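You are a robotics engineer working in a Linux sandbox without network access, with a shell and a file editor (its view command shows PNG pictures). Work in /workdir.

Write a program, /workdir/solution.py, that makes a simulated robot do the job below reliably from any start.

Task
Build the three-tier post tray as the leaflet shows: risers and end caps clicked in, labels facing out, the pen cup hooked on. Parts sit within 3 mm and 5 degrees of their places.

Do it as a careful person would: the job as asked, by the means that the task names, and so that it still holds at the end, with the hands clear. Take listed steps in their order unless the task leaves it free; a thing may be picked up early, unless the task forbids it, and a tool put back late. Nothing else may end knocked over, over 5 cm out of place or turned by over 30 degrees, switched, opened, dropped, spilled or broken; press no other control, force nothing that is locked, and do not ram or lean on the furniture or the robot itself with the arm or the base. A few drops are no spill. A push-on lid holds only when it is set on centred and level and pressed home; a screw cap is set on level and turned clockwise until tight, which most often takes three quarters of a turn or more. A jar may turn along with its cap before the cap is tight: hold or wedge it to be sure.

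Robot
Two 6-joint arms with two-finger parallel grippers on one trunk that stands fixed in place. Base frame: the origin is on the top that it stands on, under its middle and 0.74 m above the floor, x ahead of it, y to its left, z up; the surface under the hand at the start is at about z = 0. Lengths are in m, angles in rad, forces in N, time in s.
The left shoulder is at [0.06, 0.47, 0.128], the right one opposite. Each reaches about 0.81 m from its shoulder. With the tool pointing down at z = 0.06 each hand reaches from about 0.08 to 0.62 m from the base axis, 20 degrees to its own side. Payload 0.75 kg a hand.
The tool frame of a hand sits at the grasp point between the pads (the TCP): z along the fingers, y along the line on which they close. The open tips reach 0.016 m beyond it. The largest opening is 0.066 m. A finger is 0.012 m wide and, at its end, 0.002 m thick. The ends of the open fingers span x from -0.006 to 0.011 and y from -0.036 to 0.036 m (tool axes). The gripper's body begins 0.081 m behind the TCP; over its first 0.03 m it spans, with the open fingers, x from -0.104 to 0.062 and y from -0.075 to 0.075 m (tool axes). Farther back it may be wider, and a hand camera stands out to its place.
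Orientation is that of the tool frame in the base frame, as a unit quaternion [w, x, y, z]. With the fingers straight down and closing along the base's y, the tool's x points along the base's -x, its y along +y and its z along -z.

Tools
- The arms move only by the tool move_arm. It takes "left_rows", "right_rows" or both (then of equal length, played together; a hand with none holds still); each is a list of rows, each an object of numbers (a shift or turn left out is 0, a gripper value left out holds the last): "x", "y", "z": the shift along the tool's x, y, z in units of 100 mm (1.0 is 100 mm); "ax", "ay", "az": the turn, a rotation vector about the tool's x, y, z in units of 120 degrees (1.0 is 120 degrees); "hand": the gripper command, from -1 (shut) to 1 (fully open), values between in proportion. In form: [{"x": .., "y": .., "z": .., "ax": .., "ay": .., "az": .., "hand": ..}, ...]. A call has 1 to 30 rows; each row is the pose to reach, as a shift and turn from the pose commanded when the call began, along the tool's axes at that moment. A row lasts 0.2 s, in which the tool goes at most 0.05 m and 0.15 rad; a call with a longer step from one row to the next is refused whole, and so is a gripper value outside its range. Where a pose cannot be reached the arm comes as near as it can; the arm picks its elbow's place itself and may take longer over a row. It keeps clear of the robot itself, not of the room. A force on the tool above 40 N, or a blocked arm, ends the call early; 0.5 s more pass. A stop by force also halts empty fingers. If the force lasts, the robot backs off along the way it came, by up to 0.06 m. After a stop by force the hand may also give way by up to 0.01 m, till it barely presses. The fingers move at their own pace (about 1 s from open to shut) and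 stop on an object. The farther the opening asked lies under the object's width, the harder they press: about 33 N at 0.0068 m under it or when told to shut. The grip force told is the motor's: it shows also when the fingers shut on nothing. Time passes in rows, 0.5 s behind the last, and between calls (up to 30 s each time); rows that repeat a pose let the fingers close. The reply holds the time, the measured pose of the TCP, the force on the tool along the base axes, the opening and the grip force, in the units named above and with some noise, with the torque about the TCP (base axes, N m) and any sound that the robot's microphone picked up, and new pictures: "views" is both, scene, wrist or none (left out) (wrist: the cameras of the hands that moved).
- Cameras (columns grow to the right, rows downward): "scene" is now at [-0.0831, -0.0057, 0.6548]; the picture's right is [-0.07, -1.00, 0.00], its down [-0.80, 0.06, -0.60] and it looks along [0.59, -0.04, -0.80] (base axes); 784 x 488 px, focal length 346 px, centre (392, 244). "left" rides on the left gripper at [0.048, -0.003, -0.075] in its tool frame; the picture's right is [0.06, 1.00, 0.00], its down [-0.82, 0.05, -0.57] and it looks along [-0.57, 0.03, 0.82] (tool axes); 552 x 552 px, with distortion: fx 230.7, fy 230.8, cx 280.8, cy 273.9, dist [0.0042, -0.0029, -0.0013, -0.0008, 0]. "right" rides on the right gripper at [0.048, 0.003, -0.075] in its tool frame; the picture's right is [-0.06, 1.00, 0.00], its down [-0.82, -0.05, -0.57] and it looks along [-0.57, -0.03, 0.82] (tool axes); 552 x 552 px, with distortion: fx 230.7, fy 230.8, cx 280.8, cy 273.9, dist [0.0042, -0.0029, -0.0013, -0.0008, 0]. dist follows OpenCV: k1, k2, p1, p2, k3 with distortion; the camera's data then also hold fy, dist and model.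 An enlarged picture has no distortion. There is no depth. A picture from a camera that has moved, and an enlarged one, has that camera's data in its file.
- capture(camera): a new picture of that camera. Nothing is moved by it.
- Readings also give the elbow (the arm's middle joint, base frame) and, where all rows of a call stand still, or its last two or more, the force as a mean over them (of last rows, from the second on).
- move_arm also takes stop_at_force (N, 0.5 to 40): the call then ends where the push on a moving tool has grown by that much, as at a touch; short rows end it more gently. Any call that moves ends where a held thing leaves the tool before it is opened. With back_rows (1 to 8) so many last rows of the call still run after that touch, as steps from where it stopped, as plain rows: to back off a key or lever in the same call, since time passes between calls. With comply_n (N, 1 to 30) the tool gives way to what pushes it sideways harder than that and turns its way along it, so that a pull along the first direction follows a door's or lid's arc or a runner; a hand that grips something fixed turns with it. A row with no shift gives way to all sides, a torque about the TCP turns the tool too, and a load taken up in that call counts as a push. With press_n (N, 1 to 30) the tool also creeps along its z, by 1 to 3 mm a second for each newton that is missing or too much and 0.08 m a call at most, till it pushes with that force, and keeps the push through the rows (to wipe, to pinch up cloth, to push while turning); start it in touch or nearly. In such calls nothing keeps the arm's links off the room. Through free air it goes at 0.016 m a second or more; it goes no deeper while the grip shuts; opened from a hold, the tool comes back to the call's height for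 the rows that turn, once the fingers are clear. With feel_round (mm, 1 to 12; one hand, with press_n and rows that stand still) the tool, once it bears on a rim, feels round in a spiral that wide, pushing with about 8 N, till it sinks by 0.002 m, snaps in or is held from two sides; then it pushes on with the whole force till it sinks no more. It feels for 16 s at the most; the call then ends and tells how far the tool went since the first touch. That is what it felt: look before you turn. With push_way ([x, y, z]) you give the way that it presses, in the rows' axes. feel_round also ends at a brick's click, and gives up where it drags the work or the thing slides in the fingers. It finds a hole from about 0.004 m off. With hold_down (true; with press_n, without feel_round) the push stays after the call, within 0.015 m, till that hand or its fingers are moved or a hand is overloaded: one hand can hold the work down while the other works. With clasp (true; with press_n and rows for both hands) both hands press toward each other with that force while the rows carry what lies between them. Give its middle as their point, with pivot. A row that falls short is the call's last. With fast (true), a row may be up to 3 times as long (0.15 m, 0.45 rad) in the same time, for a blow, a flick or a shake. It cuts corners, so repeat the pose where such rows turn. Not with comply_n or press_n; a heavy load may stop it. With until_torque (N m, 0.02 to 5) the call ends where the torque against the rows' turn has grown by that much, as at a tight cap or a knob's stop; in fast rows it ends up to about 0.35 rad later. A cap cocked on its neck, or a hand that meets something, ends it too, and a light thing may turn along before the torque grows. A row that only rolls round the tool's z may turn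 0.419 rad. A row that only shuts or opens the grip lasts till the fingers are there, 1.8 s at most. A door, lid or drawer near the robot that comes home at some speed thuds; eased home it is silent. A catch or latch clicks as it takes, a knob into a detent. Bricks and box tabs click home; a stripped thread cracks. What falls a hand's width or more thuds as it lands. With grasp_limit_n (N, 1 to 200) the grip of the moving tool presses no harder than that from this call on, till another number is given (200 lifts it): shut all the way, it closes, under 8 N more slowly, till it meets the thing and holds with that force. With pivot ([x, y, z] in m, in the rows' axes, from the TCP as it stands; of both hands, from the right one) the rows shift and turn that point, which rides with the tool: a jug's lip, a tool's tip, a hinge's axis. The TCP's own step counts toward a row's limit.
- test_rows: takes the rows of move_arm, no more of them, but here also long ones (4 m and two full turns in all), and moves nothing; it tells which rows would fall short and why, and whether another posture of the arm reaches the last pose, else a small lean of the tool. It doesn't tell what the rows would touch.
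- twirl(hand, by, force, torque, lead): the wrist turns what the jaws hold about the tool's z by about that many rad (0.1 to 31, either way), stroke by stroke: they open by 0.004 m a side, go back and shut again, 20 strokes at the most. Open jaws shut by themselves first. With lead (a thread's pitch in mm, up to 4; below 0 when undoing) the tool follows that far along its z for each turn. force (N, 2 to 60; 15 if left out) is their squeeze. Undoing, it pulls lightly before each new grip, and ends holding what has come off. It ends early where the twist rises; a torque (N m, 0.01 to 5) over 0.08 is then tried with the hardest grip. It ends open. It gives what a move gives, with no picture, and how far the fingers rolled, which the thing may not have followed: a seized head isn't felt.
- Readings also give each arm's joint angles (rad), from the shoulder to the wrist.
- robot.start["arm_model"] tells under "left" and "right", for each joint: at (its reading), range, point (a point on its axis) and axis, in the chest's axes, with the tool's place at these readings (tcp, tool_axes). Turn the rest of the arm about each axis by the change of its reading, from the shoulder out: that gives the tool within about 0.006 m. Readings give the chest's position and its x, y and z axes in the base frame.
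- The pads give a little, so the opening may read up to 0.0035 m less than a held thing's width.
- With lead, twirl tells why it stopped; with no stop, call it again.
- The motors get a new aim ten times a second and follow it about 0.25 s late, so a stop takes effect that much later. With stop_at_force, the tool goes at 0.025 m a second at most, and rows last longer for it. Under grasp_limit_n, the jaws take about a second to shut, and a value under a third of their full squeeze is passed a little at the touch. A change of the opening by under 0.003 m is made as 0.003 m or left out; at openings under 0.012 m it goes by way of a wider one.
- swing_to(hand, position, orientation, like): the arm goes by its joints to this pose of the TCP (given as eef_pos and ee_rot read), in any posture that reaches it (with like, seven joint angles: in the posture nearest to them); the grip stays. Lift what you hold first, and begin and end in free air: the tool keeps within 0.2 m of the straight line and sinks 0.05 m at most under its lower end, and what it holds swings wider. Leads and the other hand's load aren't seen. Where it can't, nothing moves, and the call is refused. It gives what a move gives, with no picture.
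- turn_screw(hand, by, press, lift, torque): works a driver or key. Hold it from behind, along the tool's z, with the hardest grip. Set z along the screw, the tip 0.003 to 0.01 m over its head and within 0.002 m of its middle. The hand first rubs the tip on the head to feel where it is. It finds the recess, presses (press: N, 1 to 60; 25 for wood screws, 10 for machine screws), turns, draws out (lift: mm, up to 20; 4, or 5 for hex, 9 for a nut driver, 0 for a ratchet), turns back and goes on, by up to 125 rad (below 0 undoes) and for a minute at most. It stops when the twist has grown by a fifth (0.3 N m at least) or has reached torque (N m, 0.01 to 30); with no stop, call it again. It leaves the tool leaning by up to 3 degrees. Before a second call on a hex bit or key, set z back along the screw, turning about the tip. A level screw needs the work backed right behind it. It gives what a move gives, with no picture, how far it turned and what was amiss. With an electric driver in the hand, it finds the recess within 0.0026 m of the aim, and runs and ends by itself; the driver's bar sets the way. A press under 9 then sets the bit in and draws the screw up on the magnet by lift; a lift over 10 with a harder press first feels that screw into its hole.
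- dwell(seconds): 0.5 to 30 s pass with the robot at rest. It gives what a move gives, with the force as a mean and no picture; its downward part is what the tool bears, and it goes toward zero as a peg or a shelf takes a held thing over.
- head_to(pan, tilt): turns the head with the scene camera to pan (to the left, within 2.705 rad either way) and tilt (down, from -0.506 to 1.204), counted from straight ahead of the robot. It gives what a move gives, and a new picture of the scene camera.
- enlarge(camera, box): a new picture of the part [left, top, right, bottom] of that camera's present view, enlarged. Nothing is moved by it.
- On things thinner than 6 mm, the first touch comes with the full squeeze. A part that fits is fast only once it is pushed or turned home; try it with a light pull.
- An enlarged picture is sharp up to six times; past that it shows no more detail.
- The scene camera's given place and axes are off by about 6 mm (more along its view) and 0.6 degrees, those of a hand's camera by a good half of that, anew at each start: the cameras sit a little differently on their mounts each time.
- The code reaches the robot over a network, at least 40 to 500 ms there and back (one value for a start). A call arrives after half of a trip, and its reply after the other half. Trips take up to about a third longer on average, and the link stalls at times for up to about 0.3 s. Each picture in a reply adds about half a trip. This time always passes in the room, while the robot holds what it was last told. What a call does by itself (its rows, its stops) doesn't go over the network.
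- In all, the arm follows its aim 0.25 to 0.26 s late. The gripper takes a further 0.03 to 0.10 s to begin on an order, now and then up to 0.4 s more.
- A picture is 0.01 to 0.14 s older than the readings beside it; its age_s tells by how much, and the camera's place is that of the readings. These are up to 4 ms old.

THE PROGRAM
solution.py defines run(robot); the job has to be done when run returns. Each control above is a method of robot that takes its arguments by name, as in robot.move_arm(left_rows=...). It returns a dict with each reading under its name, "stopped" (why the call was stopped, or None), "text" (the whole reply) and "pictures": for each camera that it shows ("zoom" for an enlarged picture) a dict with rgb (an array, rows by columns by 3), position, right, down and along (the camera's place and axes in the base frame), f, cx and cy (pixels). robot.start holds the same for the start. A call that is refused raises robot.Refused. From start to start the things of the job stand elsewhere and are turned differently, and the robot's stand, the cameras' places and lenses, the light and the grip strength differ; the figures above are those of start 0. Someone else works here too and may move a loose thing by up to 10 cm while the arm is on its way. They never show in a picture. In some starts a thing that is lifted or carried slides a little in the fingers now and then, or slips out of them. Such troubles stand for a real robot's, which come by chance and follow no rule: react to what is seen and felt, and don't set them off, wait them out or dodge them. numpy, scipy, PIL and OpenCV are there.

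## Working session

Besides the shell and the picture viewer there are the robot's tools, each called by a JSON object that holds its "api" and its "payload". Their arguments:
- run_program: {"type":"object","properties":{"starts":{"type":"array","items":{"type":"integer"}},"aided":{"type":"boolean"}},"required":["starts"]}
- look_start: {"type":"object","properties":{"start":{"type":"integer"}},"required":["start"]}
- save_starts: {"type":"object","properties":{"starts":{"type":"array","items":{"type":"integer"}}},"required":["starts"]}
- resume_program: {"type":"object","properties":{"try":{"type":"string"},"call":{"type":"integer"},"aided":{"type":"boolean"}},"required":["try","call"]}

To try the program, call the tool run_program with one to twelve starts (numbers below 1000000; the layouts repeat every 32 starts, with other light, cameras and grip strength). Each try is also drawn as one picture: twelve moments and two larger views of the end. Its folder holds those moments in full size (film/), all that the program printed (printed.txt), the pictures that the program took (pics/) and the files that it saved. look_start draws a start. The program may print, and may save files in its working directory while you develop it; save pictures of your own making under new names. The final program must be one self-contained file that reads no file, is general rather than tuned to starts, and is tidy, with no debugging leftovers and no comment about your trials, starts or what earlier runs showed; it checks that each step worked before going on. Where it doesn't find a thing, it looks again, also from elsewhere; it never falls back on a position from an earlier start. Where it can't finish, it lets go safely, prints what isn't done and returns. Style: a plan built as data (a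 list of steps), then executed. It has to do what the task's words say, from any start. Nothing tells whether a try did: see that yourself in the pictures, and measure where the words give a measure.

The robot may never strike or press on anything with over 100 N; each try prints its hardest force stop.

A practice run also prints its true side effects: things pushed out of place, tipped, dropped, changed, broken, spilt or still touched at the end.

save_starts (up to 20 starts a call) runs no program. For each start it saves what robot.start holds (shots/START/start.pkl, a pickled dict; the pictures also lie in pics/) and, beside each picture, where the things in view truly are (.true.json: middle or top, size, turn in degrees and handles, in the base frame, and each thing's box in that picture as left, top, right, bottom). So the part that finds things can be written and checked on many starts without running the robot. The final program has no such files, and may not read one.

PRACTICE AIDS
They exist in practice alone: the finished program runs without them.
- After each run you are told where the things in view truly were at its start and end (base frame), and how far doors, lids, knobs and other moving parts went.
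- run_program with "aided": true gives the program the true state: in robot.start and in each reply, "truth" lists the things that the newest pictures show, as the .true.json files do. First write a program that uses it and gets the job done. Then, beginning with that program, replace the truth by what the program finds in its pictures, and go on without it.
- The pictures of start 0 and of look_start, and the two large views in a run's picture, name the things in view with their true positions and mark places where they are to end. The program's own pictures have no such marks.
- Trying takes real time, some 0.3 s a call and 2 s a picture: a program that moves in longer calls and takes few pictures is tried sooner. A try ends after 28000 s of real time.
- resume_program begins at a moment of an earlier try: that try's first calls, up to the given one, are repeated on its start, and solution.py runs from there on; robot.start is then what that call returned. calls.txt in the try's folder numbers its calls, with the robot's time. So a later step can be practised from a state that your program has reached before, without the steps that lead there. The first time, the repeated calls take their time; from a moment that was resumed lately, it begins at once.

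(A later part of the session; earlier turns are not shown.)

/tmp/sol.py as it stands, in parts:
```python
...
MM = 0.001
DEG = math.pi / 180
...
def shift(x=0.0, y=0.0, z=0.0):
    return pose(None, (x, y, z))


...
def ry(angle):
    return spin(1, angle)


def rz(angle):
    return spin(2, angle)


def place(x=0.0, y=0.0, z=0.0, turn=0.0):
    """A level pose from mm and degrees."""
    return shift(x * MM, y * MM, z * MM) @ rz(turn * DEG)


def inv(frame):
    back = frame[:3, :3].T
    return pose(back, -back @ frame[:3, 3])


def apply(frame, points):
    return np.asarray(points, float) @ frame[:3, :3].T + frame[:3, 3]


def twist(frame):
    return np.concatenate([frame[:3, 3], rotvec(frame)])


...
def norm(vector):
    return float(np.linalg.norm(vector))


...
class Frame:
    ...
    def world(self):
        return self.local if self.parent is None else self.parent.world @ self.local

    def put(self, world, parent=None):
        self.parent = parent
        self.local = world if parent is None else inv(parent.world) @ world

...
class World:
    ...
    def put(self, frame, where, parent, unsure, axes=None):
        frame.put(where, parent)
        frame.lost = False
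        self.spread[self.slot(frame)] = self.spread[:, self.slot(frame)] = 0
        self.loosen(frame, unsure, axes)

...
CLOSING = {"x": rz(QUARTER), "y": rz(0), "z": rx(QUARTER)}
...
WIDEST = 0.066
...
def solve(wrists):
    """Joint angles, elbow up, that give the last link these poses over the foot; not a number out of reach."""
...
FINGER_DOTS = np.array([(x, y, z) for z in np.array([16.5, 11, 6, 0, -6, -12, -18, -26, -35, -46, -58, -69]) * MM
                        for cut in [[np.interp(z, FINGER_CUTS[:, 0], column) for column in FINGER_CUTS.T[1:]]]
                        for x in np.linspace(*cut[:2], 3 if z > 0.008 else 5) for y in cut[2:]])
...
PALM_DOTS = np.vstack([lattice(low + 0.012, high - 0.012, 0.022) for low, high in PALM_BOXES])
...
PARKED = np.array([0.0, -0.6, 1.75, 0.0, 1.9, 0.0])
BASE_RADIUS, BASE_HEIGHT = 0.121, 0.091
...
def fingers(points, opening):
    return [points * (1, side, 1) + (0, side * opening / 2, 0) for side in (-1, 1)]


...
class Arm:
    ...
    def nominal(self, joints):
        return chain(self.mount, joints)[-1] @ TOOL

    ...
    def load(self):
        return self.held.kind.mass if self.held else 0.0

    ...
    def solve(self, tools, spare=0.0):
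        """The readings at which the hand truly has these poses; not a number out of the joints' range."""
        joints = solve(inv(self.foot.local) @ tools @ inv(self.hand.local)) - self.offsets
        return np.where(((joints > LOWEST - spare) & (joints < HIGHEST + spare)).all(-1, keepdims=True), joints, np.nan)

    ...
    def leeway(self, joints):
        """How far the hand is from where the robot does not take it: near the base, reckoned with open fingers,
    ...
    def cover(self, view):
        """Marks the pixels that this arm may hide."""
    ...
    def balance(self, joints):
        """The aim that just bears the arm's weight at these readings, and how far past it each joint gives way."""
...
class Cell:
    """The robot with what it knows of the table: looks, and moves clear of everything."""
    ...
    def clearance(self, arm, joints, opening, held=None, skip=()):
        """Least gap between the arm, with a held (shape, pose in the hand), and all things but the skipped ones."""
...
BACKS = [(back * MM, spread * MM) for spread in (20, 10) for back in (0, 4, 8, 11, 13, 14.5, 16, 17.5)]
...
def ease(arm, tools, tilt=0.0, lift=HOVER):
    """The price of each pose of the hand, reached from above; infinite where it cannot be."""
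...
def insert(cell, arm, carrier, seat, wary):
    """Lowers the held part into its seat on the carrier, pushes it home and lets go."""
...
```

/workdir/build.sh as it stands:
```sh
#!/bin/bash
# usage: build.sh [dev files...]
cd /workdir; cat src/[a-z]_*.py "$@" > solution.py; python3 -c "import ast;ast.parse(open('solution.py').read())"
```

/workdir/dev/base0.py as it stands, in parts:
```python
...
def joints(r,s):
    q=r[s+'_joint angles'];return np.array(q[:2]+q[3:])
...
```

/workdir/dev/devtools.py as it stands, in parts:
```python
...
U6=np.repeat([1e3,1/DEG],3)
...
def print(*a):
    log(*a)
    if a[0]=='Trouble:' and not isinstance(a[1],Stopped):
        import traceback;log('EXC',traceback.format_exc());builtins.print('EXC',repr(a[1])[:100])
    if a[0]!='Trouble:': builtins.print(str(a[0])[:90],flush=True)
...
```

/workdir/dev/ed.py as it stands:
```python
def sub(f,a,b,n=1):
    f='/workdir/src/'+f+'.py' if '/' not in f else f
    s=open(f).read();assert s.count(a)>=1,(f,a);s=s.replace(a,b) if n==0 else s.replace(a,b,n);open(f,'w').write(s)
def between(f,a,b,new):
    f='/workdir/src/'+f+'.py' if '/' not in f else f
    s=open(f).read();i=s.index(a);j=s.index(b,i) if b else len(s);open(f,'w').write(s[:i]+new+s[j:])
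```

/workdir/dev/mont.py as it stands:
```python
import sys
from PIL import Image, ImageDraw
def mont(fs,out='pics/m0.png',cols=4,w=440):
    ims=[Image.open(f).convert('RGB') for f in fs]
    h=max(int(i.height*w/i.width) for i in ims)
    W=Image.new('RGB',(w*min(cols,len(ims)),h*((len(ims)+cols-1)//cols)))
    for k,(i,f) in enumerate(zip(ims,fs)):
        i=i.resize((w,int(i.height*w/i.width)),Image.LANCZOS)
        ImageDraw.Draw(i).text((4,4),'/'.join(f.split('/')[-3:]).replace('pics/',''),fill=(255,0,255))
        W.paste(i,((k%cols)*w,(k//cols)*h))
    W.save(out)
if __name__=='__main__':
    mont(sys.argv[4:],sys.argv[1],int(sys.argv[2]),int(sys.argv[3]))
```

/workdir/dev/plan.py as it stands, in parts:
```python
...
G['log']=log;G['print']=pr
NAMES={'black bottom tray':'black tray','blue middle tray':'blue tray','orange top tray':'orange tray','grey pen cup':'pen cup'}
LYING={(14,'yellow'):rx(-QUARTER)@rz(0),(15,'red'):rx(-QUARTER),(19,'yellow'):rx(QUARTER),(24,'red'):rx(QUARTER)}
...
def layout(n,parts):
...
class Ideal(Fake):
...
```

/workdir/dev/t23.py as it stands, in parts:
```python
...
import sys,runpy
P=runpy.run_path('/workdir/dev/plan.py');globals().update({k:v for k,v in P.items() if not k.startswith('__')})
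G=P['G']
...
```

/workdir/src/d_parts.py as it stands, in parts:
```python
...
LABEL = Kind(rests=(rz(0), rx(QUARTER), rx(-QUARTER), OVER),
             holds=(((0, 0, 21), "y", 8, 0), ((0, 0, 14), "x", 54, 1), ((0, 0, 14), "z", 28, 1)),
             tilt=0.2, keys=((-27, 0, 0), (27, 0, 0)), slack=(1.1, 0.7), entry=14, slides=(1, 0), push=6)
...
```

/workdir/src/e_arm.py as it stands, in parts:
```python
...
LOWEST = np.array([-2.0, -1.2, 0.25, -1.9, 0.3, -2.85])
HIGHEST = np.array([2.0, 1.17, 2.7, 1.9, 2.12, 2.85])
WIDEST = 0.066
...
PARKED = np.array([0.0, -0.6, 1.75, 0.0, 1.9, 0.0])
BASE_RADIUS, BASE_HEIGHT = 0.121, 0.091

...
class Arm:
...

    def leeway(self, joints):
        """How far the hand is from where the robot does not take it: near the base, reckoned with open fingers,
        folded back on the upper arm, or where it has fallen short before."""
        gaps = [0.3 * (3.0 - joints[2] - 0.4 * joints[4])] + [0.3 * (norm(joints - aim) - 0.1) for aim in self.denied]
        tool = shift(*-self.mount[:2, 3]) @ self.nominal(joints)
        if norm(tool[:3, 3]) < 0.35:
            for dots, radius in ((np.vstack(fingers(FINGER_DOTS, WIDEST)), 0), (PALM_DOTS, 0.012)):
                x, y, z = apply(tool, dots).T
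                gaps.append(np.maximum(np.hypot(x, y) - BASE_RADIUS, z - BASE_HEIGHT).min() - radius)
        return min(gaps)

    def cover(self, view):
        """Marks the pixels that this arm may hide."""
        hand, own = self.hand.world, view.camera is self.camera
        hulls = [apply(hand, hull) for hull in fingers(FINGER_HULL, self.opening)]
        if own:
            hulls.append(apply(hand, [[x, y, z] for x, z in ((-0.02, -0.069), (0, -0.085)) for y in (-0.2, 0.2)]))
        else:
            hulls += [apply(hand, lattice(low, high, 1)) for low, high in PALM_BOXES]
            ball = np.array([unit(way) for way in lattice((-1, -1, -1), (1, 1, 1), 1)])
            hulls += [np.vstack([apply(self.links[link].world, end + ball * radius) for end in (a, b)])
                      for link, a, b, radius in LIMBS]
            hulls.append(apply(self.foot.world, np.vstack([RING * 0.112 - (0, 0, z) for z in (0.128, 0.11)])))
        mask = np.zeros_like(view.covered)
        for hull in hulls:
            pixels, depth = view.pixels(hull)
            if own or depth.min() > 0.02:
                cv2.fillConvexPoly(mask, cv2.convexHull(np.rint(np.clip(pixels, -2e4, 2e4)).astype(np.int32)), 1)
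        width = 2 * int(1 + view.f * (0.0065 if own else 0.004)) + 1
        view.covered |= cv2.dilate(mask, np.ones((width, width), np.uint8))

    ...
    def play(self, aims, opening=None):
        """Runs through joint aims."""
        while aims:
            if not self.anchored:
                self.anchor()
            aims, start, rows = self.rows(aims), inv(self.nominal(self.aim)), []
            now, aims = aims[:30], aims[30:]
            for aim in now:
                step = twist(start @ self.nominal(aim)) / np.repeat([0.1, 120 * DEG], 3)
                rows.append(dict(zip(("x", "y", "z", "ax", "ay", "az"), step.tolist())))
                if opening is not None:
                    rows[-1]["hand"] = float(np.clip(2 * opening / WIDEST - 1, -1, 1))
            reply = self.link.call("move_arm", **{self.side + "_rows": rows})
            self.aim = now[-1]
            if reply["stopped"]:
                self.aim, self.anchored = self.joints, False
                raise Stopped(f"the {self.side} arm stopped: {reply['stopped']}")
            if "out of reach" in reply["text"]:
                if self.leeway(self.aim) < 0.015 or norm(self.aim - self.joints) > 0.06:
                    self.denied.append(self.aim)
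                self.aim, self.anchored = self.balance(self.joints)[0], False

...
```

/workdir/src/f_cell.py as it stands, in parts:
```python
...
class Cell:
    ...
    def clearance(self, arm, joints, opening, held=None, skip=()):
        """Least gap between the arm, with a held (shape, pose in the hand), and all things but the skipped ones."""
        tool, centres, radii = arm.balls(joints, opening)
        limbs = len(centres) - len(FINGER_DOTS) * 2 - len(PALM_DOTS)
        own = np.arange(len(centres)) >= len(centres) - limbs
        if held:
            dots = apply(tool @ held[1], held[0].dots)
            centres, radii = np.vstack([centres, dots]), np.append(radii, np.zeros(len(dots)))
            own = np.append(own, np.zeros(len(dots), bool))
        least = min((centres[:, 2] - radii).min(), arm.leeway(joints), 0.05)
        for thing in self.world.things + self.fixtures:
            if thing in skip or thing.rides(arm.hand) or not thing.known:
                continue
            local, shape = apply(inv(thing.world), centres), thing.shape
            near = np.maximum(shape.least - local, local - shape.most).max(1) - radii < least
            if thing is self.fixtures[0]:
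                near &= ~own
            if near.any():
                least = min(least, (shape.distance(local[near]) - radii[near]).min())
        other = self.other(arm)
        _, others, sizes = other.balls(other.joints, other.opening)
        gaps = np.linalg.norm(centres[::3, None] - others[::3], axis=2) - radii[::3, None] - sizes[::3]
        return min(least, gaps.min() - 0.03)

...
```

```bash
cd /workdir && cat src/g_find* && python3 -c "
import pickle
s=pickle.load(open('shots/0/start.pkl','rb'))
print(s['arm_model']['right'])"
```

```text
# ---------------------------------------------------------------- finding things

HUES = (BLUE, ORANGE, GREEN, YELLOW, RED, WOOD)
WORK_AREA = np.array([(0.045, -0.62), (0.72, 0.62)])


def colour_gap(tones, rgb, dim, bright):
    """How far tones are from a colour in any light between dim and bright."""
    target = tone(np.asarray(rgb, float))
    least, most = (np.linalg.norm(tone(np.multiply(rgb, k)), axis=-1) / np.linalg.norm(target, axis=-1) for k in (dim, bright))
    light = np.clip((tones * target).sum(-1) / (target * target).sum(-1), least, most)
    return np.linalg.norm(tones - light[..., None] * target, axis=-1)


def hue_gap(tones, rgb, dim=0.45, bright=1.35):
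    """The same, allowing for the sheen that makes a colour paler at a glancing view."""
    return np.min([colour_gap(tones, np.multiply(rgb, 1 - sheen) + 130 * sheen, dim, bright) + sheen
                   for sheen in (0, 0.2, 0.4)[:3 if rgb in HUES[:-1] else 1]], axis=0)


class Sketch:
    """A window of a view on a coarse grid: its colours in white light, and what the known things show there."""

    def __init__(self, cell, view, step, window=None):
        low, high = np.clip(window, 0, view.size - 1) if window else ((0, 0), view.size - 1)
        self.view, self.step, self.corner = view, step, np.array(low, float)
        self.pixels = np.stack(np.meshgrid(*(np.arange(a, b + 0.01, step) for a, b in zip(low, high))), -1)
        self.things, size = cell.world.things + [cell.board][:cell.board.known], self.pixels.shape[:2]
        which, _, depth, _ = view.render(self.things, self.pixels.reshape(-1, 2))
        self.which = which.reshape(size)
        eye, rays = view.camera.world[:3, 3], view.rays(self.pixels)
        self.points = eye + rays * np.minimum(depth.reshape(size), eye[2] / np.maximum(-rays[..., 2], 0.01))[..., None]
        self.open = view.clear(self.pixels, 0) & ~self.showing(cell.board) & ~self.showing(cell.parts["leaflet"])
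        self.open &= ((self.points[..., :2] > WORK_AREA[0]) & (self.points[..., :2] < WORK_AREA[1])).all(-1)
        rgb = view.sample(view.tones(0.3 + 0.25 * step), self.pixels)
        bare = rgb[self.open & (self.which < 0)]
        if view.camera not in cell.gains and len(bare):
            cell.gains[view.camera] = TABLE_RGB / np.median(bare[bare.sum(1) > 0.8 * np.median(bare.sum(1))], axis=0)
        self.tones = tone(rgb * cell.gains.get(view.camera, 1))

    def showing(self, thing):
        return np.isin(self.which, [number for number, other in enumerate(self.things) if other.rides(thing)])

    def likeness(self, part, change=None):
        """From -1 to 1, how much each point shows the part and not what would be there without it."""
        rivals = [hue_gap(self.tones, rgb) for rgb in HUES if rgb != part.rgb]
        rivals.append(colour_gap(self.tones, GREY, 0.1, 2.4) if part.rgb in HUES else np.full(self.open.shape, 2.5))
        behind = colour_gap(self.tones, TABLE_RGB, 0.62, 1.35)
        for number in np.unique(self.which[self.open & (self.which >= 0)]):
            thing, at = self.things[number], ndimage.binary_dilation(self.which == number, np.ones((3, 3)))
            behind[at] = np.minimum(behind[at], hue_gap(self.tones[at], thing.rgb, *thing.light) - 0.15)
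        if change is not None:
            changed = change(self.points)
            behind = np.where(np.isnan(changed), behind, changed - 0.8)
        score = np.clip(2 * (np.min([*rivals, behind], axis=0) - hue_gap(self.tones, part.rgb, *part.light)), -1, 1)
        foreign = np.clip(behind - 1, np.where(self.which < 0, -1, -0.5), 0.25)
        return (np.maximum(score, foreign) * self.open).astype(np.float32)

    def outline(self, shape, where):
        """The mask of a shape at a pose, and the grid point of the mask's corner."""
        hulls = [(self.view.pixels(apply(where, hull))[0] - self.corner) / self.step for hull in shape.hulls]
        low, high = np.floor(np.vstack(hulls).min(0)), np.ceil(np.vstack(hulls).max(0))
        mask = np.zeros(np.minimum(high - low + 1, 400).astype(int)[::-1], np.uint8)
        for hull in hulls:
            cv2.fillConvexPoly(mask, cv2.convexHull(np.rint((hull - low) * 16).astype(np.int32)), 1, cv2.LINE_8, 4)
        return mask.astype(np.float32), low


def changes(cell, part, view):
    """A function that tells how much the overview has changed at some points since it last showed the part."""
    before = part.backdrop
    if before is None or view.camera is not cell.eye:
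        return None
    now = cell.overview
    gap = np.linalg.norm(tone(now.tones(0.8)) - tone(before.view.tones(0.8)), axis=2)
    old = cv2.resize(before.showing(part).astype(np.uint8), tuple(now.size), interpolation=cv2.INTER_NEAREST)
    gap[(cv2.dilate(old, np.ones((9, 9), np.uint8)) | before.view.covered) > 0] = np.nan
    return lambda points: now.sample(gap, now.pixels(points)[0])


def spots(cell, part, view, count=4):
    """The points in a view that look most like the part."""
    sketch = Sketch(cell, view, 2)
    away = np.median(view.pixels(sketch.points)[1])
    size = math.sqrt(np.prod(np.sort(part.shape.most - part.shape.least)[1:])) * view.f / away / sketch.step
    score = cv2.GaussianBlur(np.maximum(sketch.likeness(part, changes(cell, part, view)) - 0.25, 0), (0, 0), max(0.3 * size, 1))
    peaks = np.nonzero((score == ndimage.maximum_filter(score, 3 + int(size))) & (score > max(0.35 * score.max(), 0.04)))
    return sketch.points[peaks][np.argsort(-score[peaks])[:count]]


def guesses(cell, part, view, spot, level):
    """Poses near a spot, on or over a level, in which the part's outline covers its colour best, each with how well it does."""
    pixel, away = view.pixels(spot)
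    radius = part.shape.radius * view.f / away
    reach = radius * 1.6 + 0.012 * view.f / away
    sketch = Sketch(cell, view, max(1, round(radius / 32)), (pixel - reach, pixel + reach))
    score = sketch.likeness(part, changes(cell, part, view))
    score = cv2.morphologyEx(cv2.medianBlur(score, 3), cv2.MORPH_CLOSE, np.ones((5, 5), np.uint8))
    near = (score > 0.3) & (np.linalg.norm(sketch.pixels - pixel, axis=2) < reach)
    if near.sum() < 20:
        return []
    if part.shape.radius < 0.09:
        level = np.percentile(sketch.points[near][:, 2], 30)
    score, found = np.pad(score, 24), []
    for rest in part.kind.rests:
        ring = []
        for yaw in np.arange(0, 360, 6 if part.shape.radius > 0.06 else 10) * DEG:
            height = apply(part.resting(rz(yaw) @ rest, spot, level), part.shape.middle)[2]
            mask, corner = sketch.outline(part.shape, part.resting(rz(yaw) @ rest, view.on_level(pixel, height), level))
            if (np.array(mask.shape) <= score.shape).all():
                _, best, _, at = cv2.minMaxLoc(cv2.matchTemplate(score, mask, cv2.TM_CCORR))
                middle = view.on_level(pixel + (at - corner - 24) * sketch.step, height)
                ring.append((best / max(near.sum(), 0.6 * mask.sum()), part.resting(rz(yaw) @ rest, middle, level)))
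        peaks = [each for k, each in enumerate(ring) if each[0] >= max(ring[k - 1][0], ring[(k + 1) % len(ring)][0])]
        found += sorted(peaks, key=lambda each: -each[0])[:5]
    return sorted(found, key=lambda each: -each[0])


def try_pose(cell, part, view, where):
    """Fits the part from a guessed pose; tells how many of its edge points should show, and the share that does."""
    world, big = cell.world, part.shape.radius > 0.09
    world.put(part, where, None, doubt(40, 0.3, 0.15, 6) if big else doubt(25, 2, 3, 10))
    away = view.pixels(part.middle)[1]
    world.fit([view], cell.family(part), np.clip(part.shape.radius * view.f / away / 45, 2, 6))
    return world.support(*cell.family(part))


def raise_clear(cell, part, view):
    """Moves a small part toward the camera until it lies on what it would else be sunk in."""
    way = view.camera.world[:3, 3] - part.middle
    others = [thing for thing in cell.world.things if thing is not part and thing.shape.radius > 0.09]
    for rise in np.arange(7 * (part.shape.radius < 0.09)) * MM:
        dots = apply(part.world, part.shape.dots) + way * rise / way[2]
        if all(thing.shape.distance(apply(inv(thing.world), dots)).min() > -0.8 * MM for thing in others):
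            part.local = shift(*way * rise / way[2]) @ part.local
            break


def ink(view, label):
    """Whether the label's face that is turned to the camera bears text, and which face that is; None if edge on."""
    way = unit(apply(inv(label.world), view.camera.world[:3, 3]) - label.shape.middle)
    side = np.sign(way[1])
    pixels, away = view.pixels(apply(label.world, lattice((-0.012, side * 0.004, 0.007), (0.012, side * 0.004, 0.021), 0.0006)))
    if abs(way[1]) * 0.028 * view.f / away.mean() < 11 or abs(way[1]) < 0.11 or view.clear(pixels).mean() < 0.9:
        return None, side
    grey = view.sample(view.tones(0.5), pixels).sum(1) + 20
    dark, bright = np.percentile(grey, (12, 88))
    log('   ink',round(abs(way[1]),2),round(bright/dark,2))
    return bright > 1.3 * dark, side


def read_label(cell, label, view):
    """Turns the label's frame so that the text is at -y, if the view shows that."""
    text, side = ink(view, label)
    if text is not None:
        label.read = True
        if text == (side > 0):
            cell.world.turn(label, rz(math.pi))


def search(cell, part, view, least):
    """Looks for a lost part in a view and in enlargements of it; tells whether it is found with more than the least
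    share of its edges matched. A stack is looked for by its top tray."""
    world, best = cell.world, None
    top = max((each for each in cell.parts.values() if each is part or each.kind in TRAYS and each.rides(part)),
              key=lambda each: each.world[2, 3])
    for spot in spots(cell, top, view):
        close = cell.enlarge(view, spot + lattice(*np.outer((-1, 1), (1, 1, 0.3)) * part.shape.radius, 9), 6)
        poses = guesses(cell, top, close, spot, top.world[2, 3] * (top is not part))
        saved, below = world.saved(), inv(top.world) @ part.world
        for cover, where in poses:
            if cover > max(0.2, 0.7 * poses[0][0]):
                due, share = try_pose(cell, part, close, where @ below)
                merit = cover + share * (1 + 0.15 * math.log(max(due, 1) / 50))
                log('   guess',part.name,twist(where)[:3]*1e3,round(heading(where)/DEG),round(lean(where)/DEG),'cover %.2f due %d share %.2f merit %.2f'%(cover,due,share,merit))
                if share > least and due > 10 and (not best or merit > best[0]):
                    best = merit, world.saved(), close
                world.restore(saved)
        if best and best[0] > 1.25:
            break
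    if not best or best[0] < 0.7:
        return False
    world.restore(best[1])
    cell.fit([best[2]], [part])
    raise_clear(cell, part, best[2])
    part.fitted, part.read = part.fitted and part.kind is BOTTOM_TRAY, part.kind is not LABEL
    if not part.read:
        read_label(cell, part, best[2])
    return True


def confirm(cell, part, view):
    """Fits a thing near where it is thought to be; tells how many edge points should show, and the share that does."""
    world, family = cell.world, cell.family(part)
    close = cell.enlarge(view, np.vstack([apply(thing.world, thing.shape.corners) for thing in family]))
    saved, best = world.saved(), None
    for unsure in [np.zeros(6)] if part.parent else [doubt(1, 0, 0, 0.5), doubt(10, 0, 0, 6)]:
        world.restore(saved)
        world.loosen(part, unsure)
        dues, shares = np.transpose(cell.fit([close], family))
        share = dues @ shares / max(dues.sum(), 1e-9)
        log("confirm", part.name, dues.sum(), share)
        if not best or share > best[1] + 0.08:
            best = dues.sum(), share, world.saved()
        if share > 0.5:
            break
    world.restore(best[2])
    return best[:2]


def locate(cell, part, view):
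    """Makes sure that a thing is where it was, or else finds it; None if the view does not tell."""
    due, share = confirm(cell, part, view) if part.known else (np.inf, 0)
    if due > 10 and share > (0.25 if part.parent else 0.5):
        return True
    before, part.lost = cell.world.saved(), True
    if search(cell, part, view, max(0.25, share + 0.05 if due > 10 else 0)):
        return True
    cell.world.restore(before)
    return None if due <= 10 or 0.2 < share < 0.33 else bool(share > 0.2)
{'at': [0.94928, 0.49882, 0.0, 0.91717, 0.00227, 1.75091, 0.93742], 'range': [[-3.05433, 3.05433], [-1.81514, 1.22173], [0.0, 0.0], [0.03491, 3.10669], [-3.05433, 3.05433], [-1.8326, 2.19911], [-3.05433, 3.05433]], 'point': [[0.06, -0.47, -0.048], [0.06, -0.47, 0.0], [0.06, -0.47, 0.0], [0.174, -0.3108, 0.235], [0.2891, -0.1502, 0.2658], [0.3466, -0.0698, 0.2812], [0.3449, -0.0719, 0.1765]], 'axis': [[0.0, 0.0, 1.0], [-0.813, 0.5823, 0.0], [0.0, 0.0, 0.0], [-0.813, 0.5823, 0.0], [0.5753, 0.8033, 0.1542], [-0.8132, 0.582, 0.0023], [-0.0166, -0.0194, -0.9997]], 'slides': [False, False, False, False, False, False, False], 'tcp': [0.3434, -0.0737, 0.0816], 'tool_axes': [[-0.9998, -0.0113, 0.0161], [-0.0117, 0.9997, -0.0192], [-0.0158, -0.0193, -0.9997]]}
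```

```bash
cd /workdir && cat > /tmp/e1.py <<'EOF'
import sys;sys.path.insert(0,'/workdir/dev')
from ed import *
between('e_arm','    def leeway(self','    def cover(self','''    def leeway(self, joints, opening):
        """How far the hand is from where the robot does not take it: near the base, or where it has fallen short."""
        gaps = [0.3 * (norm(joints - aim) - 0.1) for aim in self.denied]
        if joints[2] > 1.9:
            tool = shift(*-self.mount[:2, 3]) @ self.nominal(self.balance(joints)[0])
            for dots, radius in ((np.vstack(fingers(FINGER_DOTS, opening)), 0), (PALM_DOTS, 0.011)):
                x, y, z = apply(tool, dots).T
                gaps.append(np.maximum(np.hypot(x, y) - BASE_RADIUS, z - BASE_HEIGHT).min() - radius)
        return min(gaps, default=1.0)

''')
sub('e_arm','BASE_RADIUS, BASE_HEIGHT = 0.121, 0.091','BASE_RADIUS, BASE_HEIGHT = 0.117, 0.09')
sub('e_arm','self.leeway(self.aim) <','self.leeway(self.aim, self.opening) <')
sub('f_cell','arm.leeway(joints)','arm.leeway(joints, opening)')
sub('e_arm','[2.0, 1.17, 2.7,','[2.0, 1.17, 2.87,')
sub('d_parts','''holds=(((0, 0, 21), "y", 8, 0), ((0, 0, 14), "x", 54, 1), ((0, 0, 14), "z", 28, 1)),''','''holds=(((0, 0, 21), "y", 8, 0), ((-19, 0, 21), "y", 8, 0.9), ((19, 0, 21), "y", 8, 0.9),
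                    ((0, 0, 14), "x", 54, 1), ((0, 0, 14), "z", 28, 1)),''')
EOF
python3 /tmp/e1.py && ./build.sh dev/devtools.py && cat dev/fake.py dev/t23.py && export OMP_NUM_THREADS=1 && (python3 dev/plan.py 3 12 14 > /tmp/pa.txt 2>&1 & python3 dev/plan.py 6 9 19 > /tmp/pb.txt 2>&1; wait; cat /tmp/pa.txt /tmp/pb.txt)
```

```text
"""crude offline stand-in for the robot: ideal arm, start pictures only; catches crashes"""
import pickle,sys,numpy as np,runpy,os
os.makedirs('/tmp/fk',exist_ok=True)
M=runpy.run_path('/workdir/solution.py');globals().update({k:v for k,v in M.items() if not k.startswith('__')})
class Fake:
    class Refused(Exception): pass
    def __init__(s,n):
        s.start=pickle.load(open(f'/workdir/shots/{n}/start.pkl','rb'));s.r=dict(s.start);s.T={};s.q={}
        for h in('left','right'):
            w,x,y,z=s.r[h+'_ee_rot'];s.T[h]=pose(Rotation.from_quat([x,y,z,w]).as_matrix(),s.r[h+'_eef_pos'])
    def rep(s):
        for h,g in(('left',-1),('right',1)):
            F=shift(.06,-g*.47,.1282);a=solve(inv(F)@s.T[h]@inv(TOOL));o=type('o',(),dict(mount=F,held=None,trim=0,stick=0));m,pl=Arm.balance(o,a);a=2*a-m;q=s.q[h]=np.clip(s.q.get(h,a),a-pl,a+pl);T=chain(F,q)[-1]@TOOL;q=q*[g,1,1,g,1,g]
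            x,y,z,w=Rotation.from_matrix(T[:3,:3]).as_quat()
            s.r.update({h+'_eef_pos':list(T[:3,3]),h+'_ee_rot':[w,x,y,z],h+'_joint angles':list(np.insert(q,2,0))})
        s.r['text']='t: 0';return dict(s.r)
    def move_arm(s,**k):
        for h in s.T:
            if h+'_rows' in k:
                last=np.eye(4);assert len(k[h+'_rows'])<=30
                for r in k[h+'_rows']:
                    D=untwist(np.array([r[a] for a in('x','y','z','ax','ay','az')])*np.repeat([.1,120*DEG],3))
                    d=twist(inv(last)@D);assert norm(d[:3])<=.05 and norm(d[3:])<=.15,d;last=D
                    if 'hand' in r: s.r[h+'_opening']=(r['hand']+1)*.033
                s.T[h]=s.T[h]@D
        return s.rep()
    def swing_to(s,hand,position,orientation,like):
        w,x,y,z=orientation;s.T[hand]=pose(Rotation.from_quat([x,y,z,w]).as_matrix(),position);return s.rep()
    def blank(s,c):
        p=dict(s.start['pictures'][c]);p['rgb']=p['rgb']*0+150;return p
    def capture(s,camera): r=s.rep();r['pictures']={camera:s.blank(camera)};return r
    def enlarge(s,camera,box): return dict(text='',pictures={'zoom':s.blank(camera)})
    def head_to(s,pan,tilt): return s.capture('scene')
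    def dwell(s,seconds): return s.rep()
if __name__=='__main__':
    os.chdir('/tmp/fk');M['run'](Fake(int(sys.argv[1])))
"""which start poses are free on labels near the base"""
import sys,runpy
P=runpy.run_path('/workdir/dev/plan.py');globals().update({k:v for k,v in P.items() if not k.startswith('__')})
G=P['G']
for n,name in ((3,'red'),(6,'yellow'),(9,'green'),(12,'yellow'),(14,'yellow'),(8,'green'),(16,'yellow'),(22,'yellow'),(19,'yellow'),(5,'green'),(23,'green'),(30,'green')):
    cell=Cell(Ideal(n));L=layout(n,cell.parts)
    for k,T in L.items(): cell.world.put(cell.parts[k],T,None,np.zeros(6))
    arm=cell.arms[1];cell.arms[0].joints=PARKED;part=cell.parts[name+' label']
    lying=lean(part.world)>1
    res={}
    for axis,width,z in ((('z',28,14),('x',54,14)) if lying else (('y',8,21),('x',54,14))):
      for off in ((0,) if axis=='x' else (-19,0,19)):
        for skew in (0,-20,20,-40,40):
            best=(-1,)
            for flip in(0,180):
                for tilt in np.arange(-10,11)*.1:
                    for back in ((14.5,) if lying else (0,8,16) if axis=='y' else (4,13,21)):
                        T=part.world@place(off,0,z)@CLOSING[axis]@rz(flip*DEG)@ry(math.pi-tilt+(0 if not lying else 0))
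                        if lying and axis=='x': T=T@ry(QUARTER*np.sign(T[2,0])*-1) if abs(T[2,2])<.7 else T
                        T=T@shift(z=-back*MM);T=pose(rz(skew*DEG)[:3,:3]@T[:3,:3],T[:3,3])
                        if T[2,2]>-.42: continue
                        qs=[arm.solve(shift(z=h)@T) for h in(0,.035)]
                        if np.isnan(qs).any(): continue
                        g=min(arm.leeway(q) for q in qs)
                        if g>best[0]: best=(g,round(math.atan2(-T[2,0],-T[2,2]),1),back,round(cell.clearance(arm,qs[0],WIDEST if skew or axis=='x' else (width+20)*MM)*1e3),round(float(strain(qs[0])),1))
            if best[0]>0: res[axis,off,skew]=(round(best[0]*1e3),)+best[1:]
    builtins.print(n,name,'lying'*lying)
    for k,v in res.items(): builtins.print('    ',k,v)
3 79s <site [-5.0 -30.0 10.0] 1.3566 0.0268> LAY-blaL1.8 greR2.7 blutL1.0 yelR1.0 oratR1.4 redR3.6 divR1.2*2 penR2.1 endL2.2 endL1.7 endL1.4 endL1.8 <The post tray is built.>
12 110s <site [0.0 0.0 0.0] 0.0937 0.057> LAY-blaL1.1 greR1.1 blutL0.9 risL2.2 LAY-yelR6.6 yelR1.2 oratR1.5 redR1.6 divR1.6 divR1.4 penL2.7 endL2.1 endL1.7 endL1.6 LAY-endL7.3 endL3.8 <The post tray is built.>
14 113s <site [-5.0 -30.0 10.0] 1.3566 0.0268> LAY-blaL1.7 greR1.0 blutL1.0 <Trouble: no hand gets at the yellow label>*10 oratR1.4 redR1.1 divR1.2*2 penR4.1 endL2.2 endL1.7 endL1.4 endL1.8 <Trouble: no hand gets at the yellow label>*10 <Not done: yellow label on the blue tray>
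6 73s <site [0.0 5.0 0.0] 0.1202 0.0537> LAY-blaL1.2 greR1.0 blutL1.1 yelR2.1 oratR1.6 redR1.3 divR1.6 divR1.4 penR1.8 endL2.0 endL1.7 endL1.4 endL1.5 <The post tray is built.>
9 90s <site [0.0 5.0 0.0] 1.1202 0.0537> LAY-redL3.1 LAY-blaL1.3 greR2.2 blutL0.9 yelR1.0 oratR2.1 redL1.3 divR1.6 divR1.4 LAY-penL4.4 penL2.3 endL2.0 endL1.7 endL1.4 endL1.5 <The post tray is built.>
19 102s <site [0.0 -10.0 5.0] 0.2686 0.0459> LAY-blaL1.0 greR1.0 blutL0.9 <Trouble: no hand gets at the yellow label>*10 oratR1.5 redR1.2 divR1.4 divR1.3 LAY-penR3.5 penR1.9 endL2.1 endL1.7 endL1.4 endL1.5 <Trouble: no hand gets at the yellow label>*10 <Not done: yellow label on the blue tray>
```

```bash
cd /workdir && sed -i 's/arm.leeway(q) for q in qs/arm.leeway(q,min(WIDEST,(width+20)*MM)) for q in qs/; s/for n,name in (.*/for n,name in ((14,"yellow"),(19,"yellow"),(24,"red")):/' dev/t23.py && python3 dev/t23.py; python3 - <<'EOF'
import json
for n in (14,19,24):
    j=json.load(open(f'/workdir/shots/{n}/pics/000_scene.true.json'));j=j['things'] if isinstance(j,dict) else j
    for t in j:
        if 'label' in t['name'] or 'cup' in t['name']: print(n,t)
EOF
```

```text
14 yellow lying
     ('z', -19, 0) (16, -1.0, 14.5, -33, 0.1)
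     ('z', -19, -20) (7, -1.0, 14.5, -33, 0.1)
     ('z', -19, 20) (12, -1.0, 14.5, -33, 0.1)
     ('z', -19, -40) (3, -1.0, 14.5, -33, 0.1)
     ('z', -19, 40) (5, -1.0, 14.5, -33, 0.1)
     ('z', 0, 0) (35, -1.0, 14.5, -33, 0.1)
     ('z', 0, -20) (27, -1.0, 14.5, -33, 0.1)
     ('z', 0, 20) (31, -1.0, 14.5, -33, 0.1)
     ('z', 0, -40) (22, -1.0, 14.5, -33, 0.1)
     ('z', 0, 40) (24, -1.0, 14.5, -33, 0.1)
     ('z', 19, 0) (54, -1.0, 14.5, -33, 0.1)
     ('z', 19, -20) (46, -1.0, 14.5, -33, 0.1)
     ('z', 19, 20) (49, -1.0, 14.5, -33, 0.1)
     ('z', 19, -40) (41, -1.0, 14.5, -33, 0.1)
     ('z', 19, 40) (43, -1.0, 14.5, -33, 0.1)
     ('x', 0, -20) (2, -0.8, 14.5, -7, 0.2)
     ('x', 0, -40) (10, -0.5, 14.5, 1, 0.1)
     ('x', 0, 40) (3, -0.7, 14.5, -19, 0.1)
19 yellow lying
     ('x', 0, -20) (4, -0.7, 14.5, -18, 0.2)
     ('x', 0, 20) (3, -0.8, 14.5, -1, 0.2)
     ('x', 0, -40) (13, -0.6, 14.5, -14, 0.1)
     ('x', 0, 40) (11, -0.6, 14.5, -1, 0.1)
24 red lying
     ('x', 0, 0) (180, 0.8, 14.5, -10, 0.4)
     ('x', 0, -20) (1000, 0.6, 14.5, -3, 0.4)
     ('x', 0, 20) (1000, -0.7, 14.5, -7, 0.2)
     ('x', 0, -40) (1000, 0.6, 14.5, -1, 0.4)
     ('x', 0, 40) (1000, -0.7, 14.5, -2, 0.2)
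14 {'name': 'green label', 'centre': [0.165, -0.186, 0.014], 'size': [0.054, 0.008, 0.028], 'yaw': -101.0, 'tilt': 0, 'foot_top_z': [0.0, 0.028], 'box': [470, 268, 505, 283]}
14 {'name': 'yellow label', 'centre': [0.176, -0.366, 0.004], 'size': [0.054, 0.008, 0.028], 'yaw': 36.0, 'tilt': 90, 'foot_top_z': [0.0, 0.008], 'box': [569, 251, 603, 283]}
14 {'name': 'red label', 'centre': [0.18, -0.306, 0.014], 'size': [0.054, 0.008, 0.028], 'yaw': 100.0, 'tilt': 0, 'foot_top_z': [0.0, 0.028], 'box': [536, 256, 571, 273]}
14 {'name': 'grey pen cup', 'centre': [0.495, -0.159, 0.035], 'size': [0.052, 0.052, 0.07], 'yaw': 158.0, 'tilt': 0, 'foot_top_z': [0.0, 0.07], 'box': [434, 105, 463, 150]}
19 {'name': 'green label', 'centre': [0.196, -0.131, 0.014], 'size': [0.054, 0.008, 0.028], 'yaw': -96.0, 'tilt': 0, 'foot_top_z': [0.0, 0.028], 'box': [431, 350, 464, 362]}
19 {'name': 'yellow label', 'centre': [0.221, -0.453, 0.004], 'size': [0.054, 0.008, 0.028], 'yaw': 4.0, 'tilt': 90, 'foot_top_z': [0.0, 0.008], 'box': [601, 321, 632, 351]}
19 {'name': 'red label', 'centre': [0.194, -0.277, 0.014], 'size': [0.054, 0.008, 0.028], 'yaw': 71.0, 'tilt': 0, 'foot_top_z': [0.0, 0.028], 'box': [512, 343, 547, 362]}
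19 {'name': 'grey pen cup', 'centre': [0.494, -0.087, 0.035], 'size': [0.052, 0.052, 0.07], 'yaw': 165.0, 'tilt': 0, 'foot_top_z': [0.0, 0.07], 'box': [394, 203, 421, 244]}
24 {'name': 'green label', 'centre': [0.253, -0.226, 0.019], 'size': [0.054, 0.008, 0.028], 'yaw': -98.0, 'tilt': 0, 'foot_top_z': [0.005, 0.033], 'box': [471, 276, 503, 289]}
24 {'name': 'yellow label', 'centre': [0.172, -0.081, 0.014], 'size': [0.054, 0.008, 0.028], 'yaw': 94.0, 'tilt': 0, 'foot_top_z': [0.0, 0.028], 'box': [399, 322, 431, 336]}
24 {'name': 'red label', 'centre': [0.292, -0.189, 0.004], 'size': [0.054, 0.008, 0.028], 'yaw': -129.0, 'tilt': 90, 'foot_top_z': [0.0, 0.008], 'box': [447, 257, 478, 283]}
24 {'name': 'grey pen cup', 'centre': [0.46, -0.108, 0.035], 'size': [0.052, 0.052, 0.07], 'yaw': 159.0, 'tilt': 0, 'foot_top_z': [0.0, 0.07], 'box': [399, 178, 429, 218]}
```

```bash
cd /workdir && python3 dev/mont.py /tmp/m.png 2 784 shots/14/pics/000_scene.png shots/19/pics/000_scene.png shots/24/pics/000_scene.png shots/18/pics/000_scene.png
```

```text
(no output)
```

View /tmp/m.png

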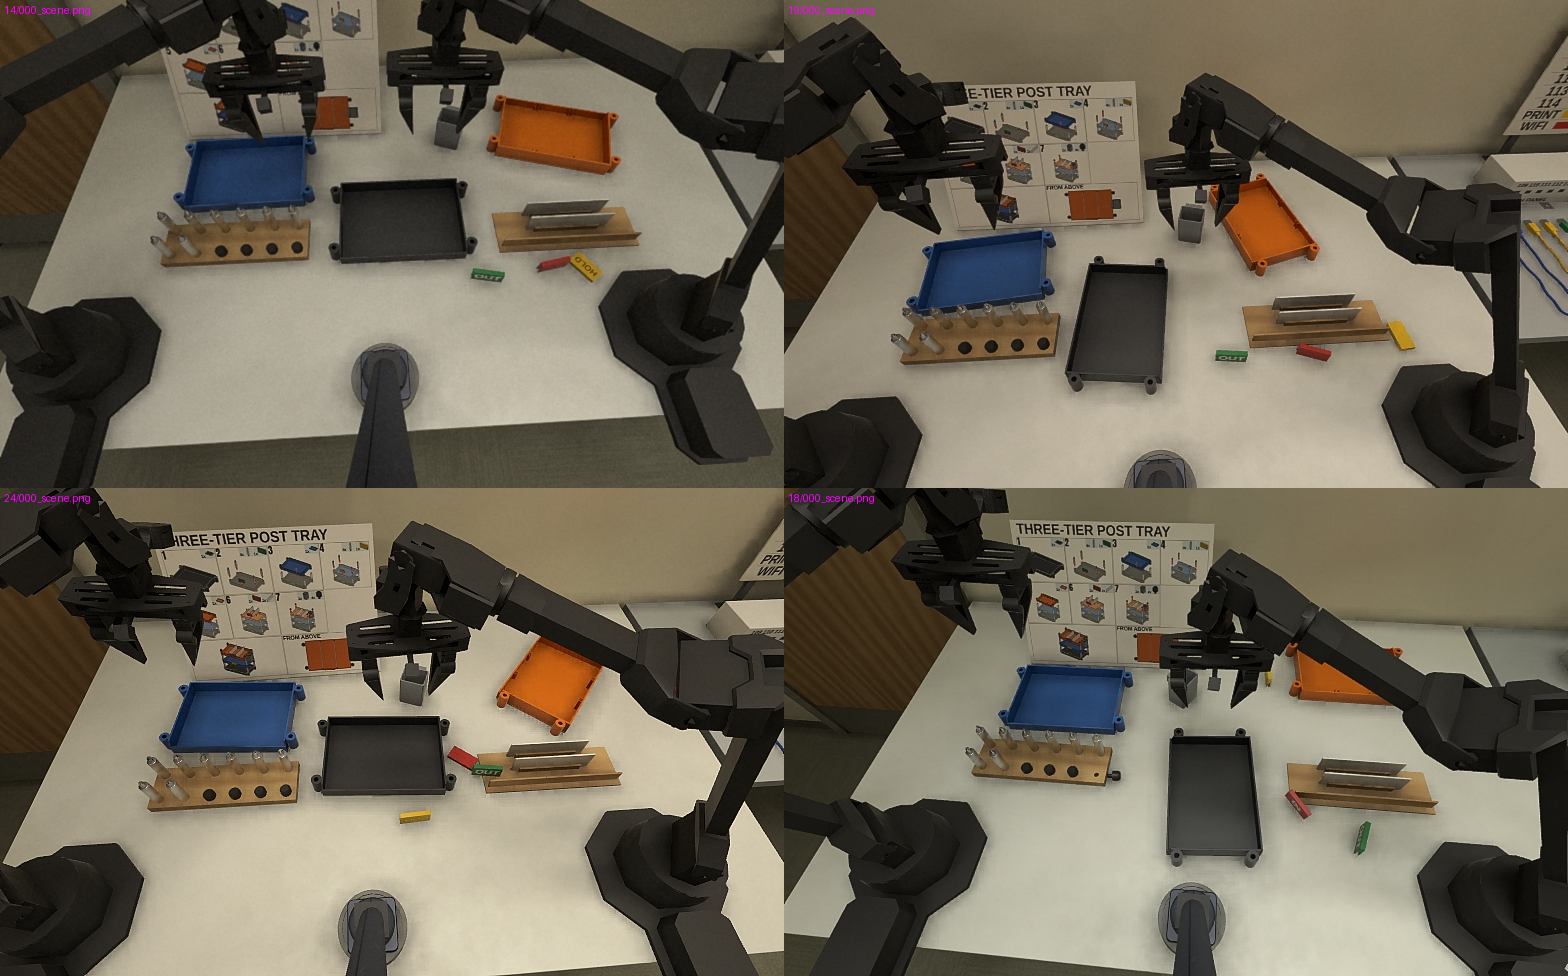

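```bash
cd /workdir && cat > dev/t24.py <<'EOF'
"""which planner start poses are free"""
import sys,runpy
P=runpy.run_path('/workdir/dev/plan.py');globals().update({k:v for k,v in P.items() if not k.startswith('__')})
G=P['G']
for n,name in ((14,'yellow'),(19,'yellow'),(24,'red')):
    cell=Cell(Ideal(n));L=layout(n,cell.parts)
    for k,T in L.items(): cell.world.put(cell.parts[k],T,None,np.zeros(6))
    if n==24:
        cell.parts['green label'].lost=True;cell.parts['black tray'].lost=True
    arm=cell.arms[1];cell.arms[0].joints=PARKED;part=cell.parts[name+' label']
    builtins.print(n,twist(inv(L['stand'])@part.world)*U6)
    for axis,width in (('z',28),('x',54)):
      for off in ((0,) if axis=='x' else (-15,0,15)):
        out=[]
        for flip in (0,180):
            for tilt in np.arange(-31,32)*.1:
                best=None
                for back,spread in BACKS:
                    T=part.world@place(off,0,14)@CLOSING[axis]@rz(flip*DEG)@ry(math.pi-tilt)@shift(z=-back)
                    e=ease(arm,T[None],.2)[0]
                    if not np.isfinite(e): continue
                    o=min(WIDEST,width*MM+spread)
                    g=min(cell.clearance(arm,arm.solve(shift(z=h)@T),o) for h in(0,.035));lw=min(arm.leeway(arm.solve(shift(z=h)@T),o) for h in(0,.035))
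                    if best is None or (best[0]<1.2 and g*1e3>best[0]): best=(round(g*1e3,1),round(min(lw*1e3,99)),round(math.atan2(-T[2,0],-T[2,2]),1),back*1e3,spread*1e3,round(e,1))
                if best and best[0]>-2: out.append(tuple(float(b) for b in best))
        builtins.print('  ',axis,off,out[:12])
EOF
python3 dev/t24.py
```

```text
14 [-89.27 -27.33   4.   -86.76 -28.19  28.19]
   z -15 [(1.6, 8.0, -0.4, 16.0, 20.0, 0.8), (1.2, 5.0, -0.3, 14.5, 20.0, 0.6), (1.4, 3.0, -0.2, 14.5, 20.0, 0.4), (2.2, 2.0, -0.1, 17.5, 20.0, 0.4)]
   z 0 [(1.4, 16.0, -0.4, 16.0, 10.0, 0.8), (1.2, 7.0, -0.3, 14.5, 20.0, 0.6), (1.4, 3.0, -0.2, 14.5, 20.0, 0.4), (2.4, 2.0, -0.1, 17.5, 20.0, 0.3)]
   z 15 [(-1.4, 1.0, -0.1, 13.000000000000002, 10.0, 0.3), (-1.9, -2.0, 0.0, 17.5, 20.0, 0.3)]
   x 0 []
19 [ -53.48 -139.03    4.     89.96    3.14    3.14]
   z -15 [(-0.6, 26.0, -0.7, 13.000000000000002, 20.0, 2.1), (0.4, 27.0, -0.6, 14.5, 20.0, 1.6), (0.5, 23.0, -0.5, 16.0, 10.0, 1.3), (-0.4, 13.0, -0.4, 17.5, 10.0, 0.9), (0.5, 6.0, -0.3, 14.5, 20.0, 0.7), (1.3, 4.0, -0.2, 14.5, 20.0, 0.5), (2.4, 2.0, -0.1, 16.0, 20.0, 0.4), (-0.2, 0.0, -0.0, 17.5, 10.0, 0.4)]
   z 0 [(-0.4, 43.0, -0.7, 17.5, 10.0, 2.1), (-0.3, 43.0, -0.6, 17.5, 10.0, 1.6), (-0.4, 38.0, -0.5, 16.0, 10.0, 1.3), (-0.3, 28.0, -0.4, 17.5, 10.0, 0.9), (-0.5, 16.0, -0.3, 14.5, 10.0, 0.7), (-0.3, 6.0, -0.2, 13.000000000000002, 10.0, 0.5), (-1.0, 4.0, -0.1, 17.5, 10.0, 0.3), (-0.2, 0.0, -0.0, 17.5, 10.0, 0.3)]
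   z 15 [(0.4, 58.0, -0.7, 17.5, 10.0, 2.1), (0.8, 58.0, -0.6, 17.5, 10.0, 1.6), (0.8, 53.0, -0.5, 17.5, 10.0, 1.3), (0.8, 42.0, -0.4, 16.0, 10.0, 0.9), (0.8, 32.0, -0.3, 16.0, 10.0, 0.7), (0.4, 22.0, -0.2, 17.5, 10.0, 0.5), (-0.3, 12.0, -0.1, 13.000000000000002, 10.0, 0.3), (0.1, 3.0, -0.0, 13.000000000000002, 10.0, 0.3)]
   x 0 []
24 [ 29.38 152.19   4.    46.2  -96.85 -96.85]
   z -15 [(1.8, 99.0, 0.0, 14.5, 20.0, 0.2), (1.3, 99.0, 0.1, 14.5, 20.0, 0.3), (2.3, 99.0, 0.2, 16.0, 20.0, 0.4), (1.8, 99.0, 0.3, 16.0, 20.0, 0.6), (1.6, 99.0, -0.7, 16.0, 20.0, 2.3), (1.8, 99.0, -0.6, 16.0, 20.0, 1.8), (2.0, 99.0, -0.5, 16.0, 20.0, 1.3), (2.3, 99.0, -0.4, 16.0, 20.0, 1.0), (2.5, 99.0, -0.3, 16.0, 20.0, 0.7), (1.3, 99.0, -0.2, 14.5, 20.0, 0.5), (1.6, 99.0, -0.1, 14.5, 20.0, 0.3), (1.9, 99.0, -0.0, 14.5, 20.0, 0.2)]
   z 0 [(1.8, 99.0, 0.0, 14.5, 20.0, 0.2), (1.3, 99.0, 0.1, 14.5, 20.0, 0.3), (2.3, 99.0, 0.2, 16.0, 20.0, 0.4), (1.8, 99.0, 0.3, 16.0, 20.0, 0.7), (1.6, 99.0, -0.7, 16.0, 20.0, 2.2), (1.8, 99.0, -0.6, 16.0, 20.0, 1.7), (2.0, 99.0, -0.5, 16.0, 20.0, 1.3), (2.3, 99.0, -0.4, 16.0, 20.0, 1.0), (2.5, 99.0, -0.3, 16.0, 20.0, 0.7), (1.3, 99.0, -0.2, 14.5, 20.0, 0.5), (1.6, 99.0, -0.1, 14.5, 20.0, 0.3), (1.9, 99.0, -0.0, 14.5, 20.0, 0.2)]
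   z 15 [(1.8, 99.0, 0.0, 14.5, 10.0, 0.2), (1.3, 99.0, 0.1, 14.5, 10.0, 0.3), (2.3, 99.0, 0.2, 16.0, 10.0, 0.4), (1.5, 99.0, 0.3, 16.0, 10.0, 0.8), (1.6, 99.0, -0.7, 16.0, 20.0, 2.2), (1.8, 99.0, -0.6, 16.0, 20.0, 1.7), (1.4, 99.0, -0.5, 16.0, 20.0, 1.3), (2.3, 99.0, -0.4, 17.5, 20.0, 1.0), (1.8, 99.0, -0.3, 17.5, 20.0, 0.7), (1.3, 99.0, -0.2, 17.5, 20.0, 0.5), (1.6, 99.0, -0.1, 14.5, 10.0, 0.3), (1.9, 99.0, -0.0, 14.5, 10.0, 0.2)]
   x 0 [(1.3, 99.0, -0.6, 17.5, 20.0, 1.7), (1.9, 99.0, -0.5, 17.5, 20.0, 1.3), (1.5, 99.0, -0.4, 16.0, 20.0, 1.0), (2.1, 99.0, -0.3, 16.0, 20.0, 0.7), (1.3, 99.0, -0.2, 14.5, 20.0, 0.5), (1.6, 99.0, -0.1, 14.5, 20.0, 0.4), (1.9, 99.0, -0.0, 14.5, 20.0, 0.3), (1.6, 99.0, 0.1, 14.5, 20.0, 0.3), (1.9, 99.0, 0.2, 16.0, 20.0, 0.3), (1.9, 99.0, 0.3, 16.0, 20.0, 0.3), (1.6, 99.0, 0.4, 16.0, 20.0, 0.4), (1.2, 99.0, 0.5, 16.0, 20.0, 0.4)]
```

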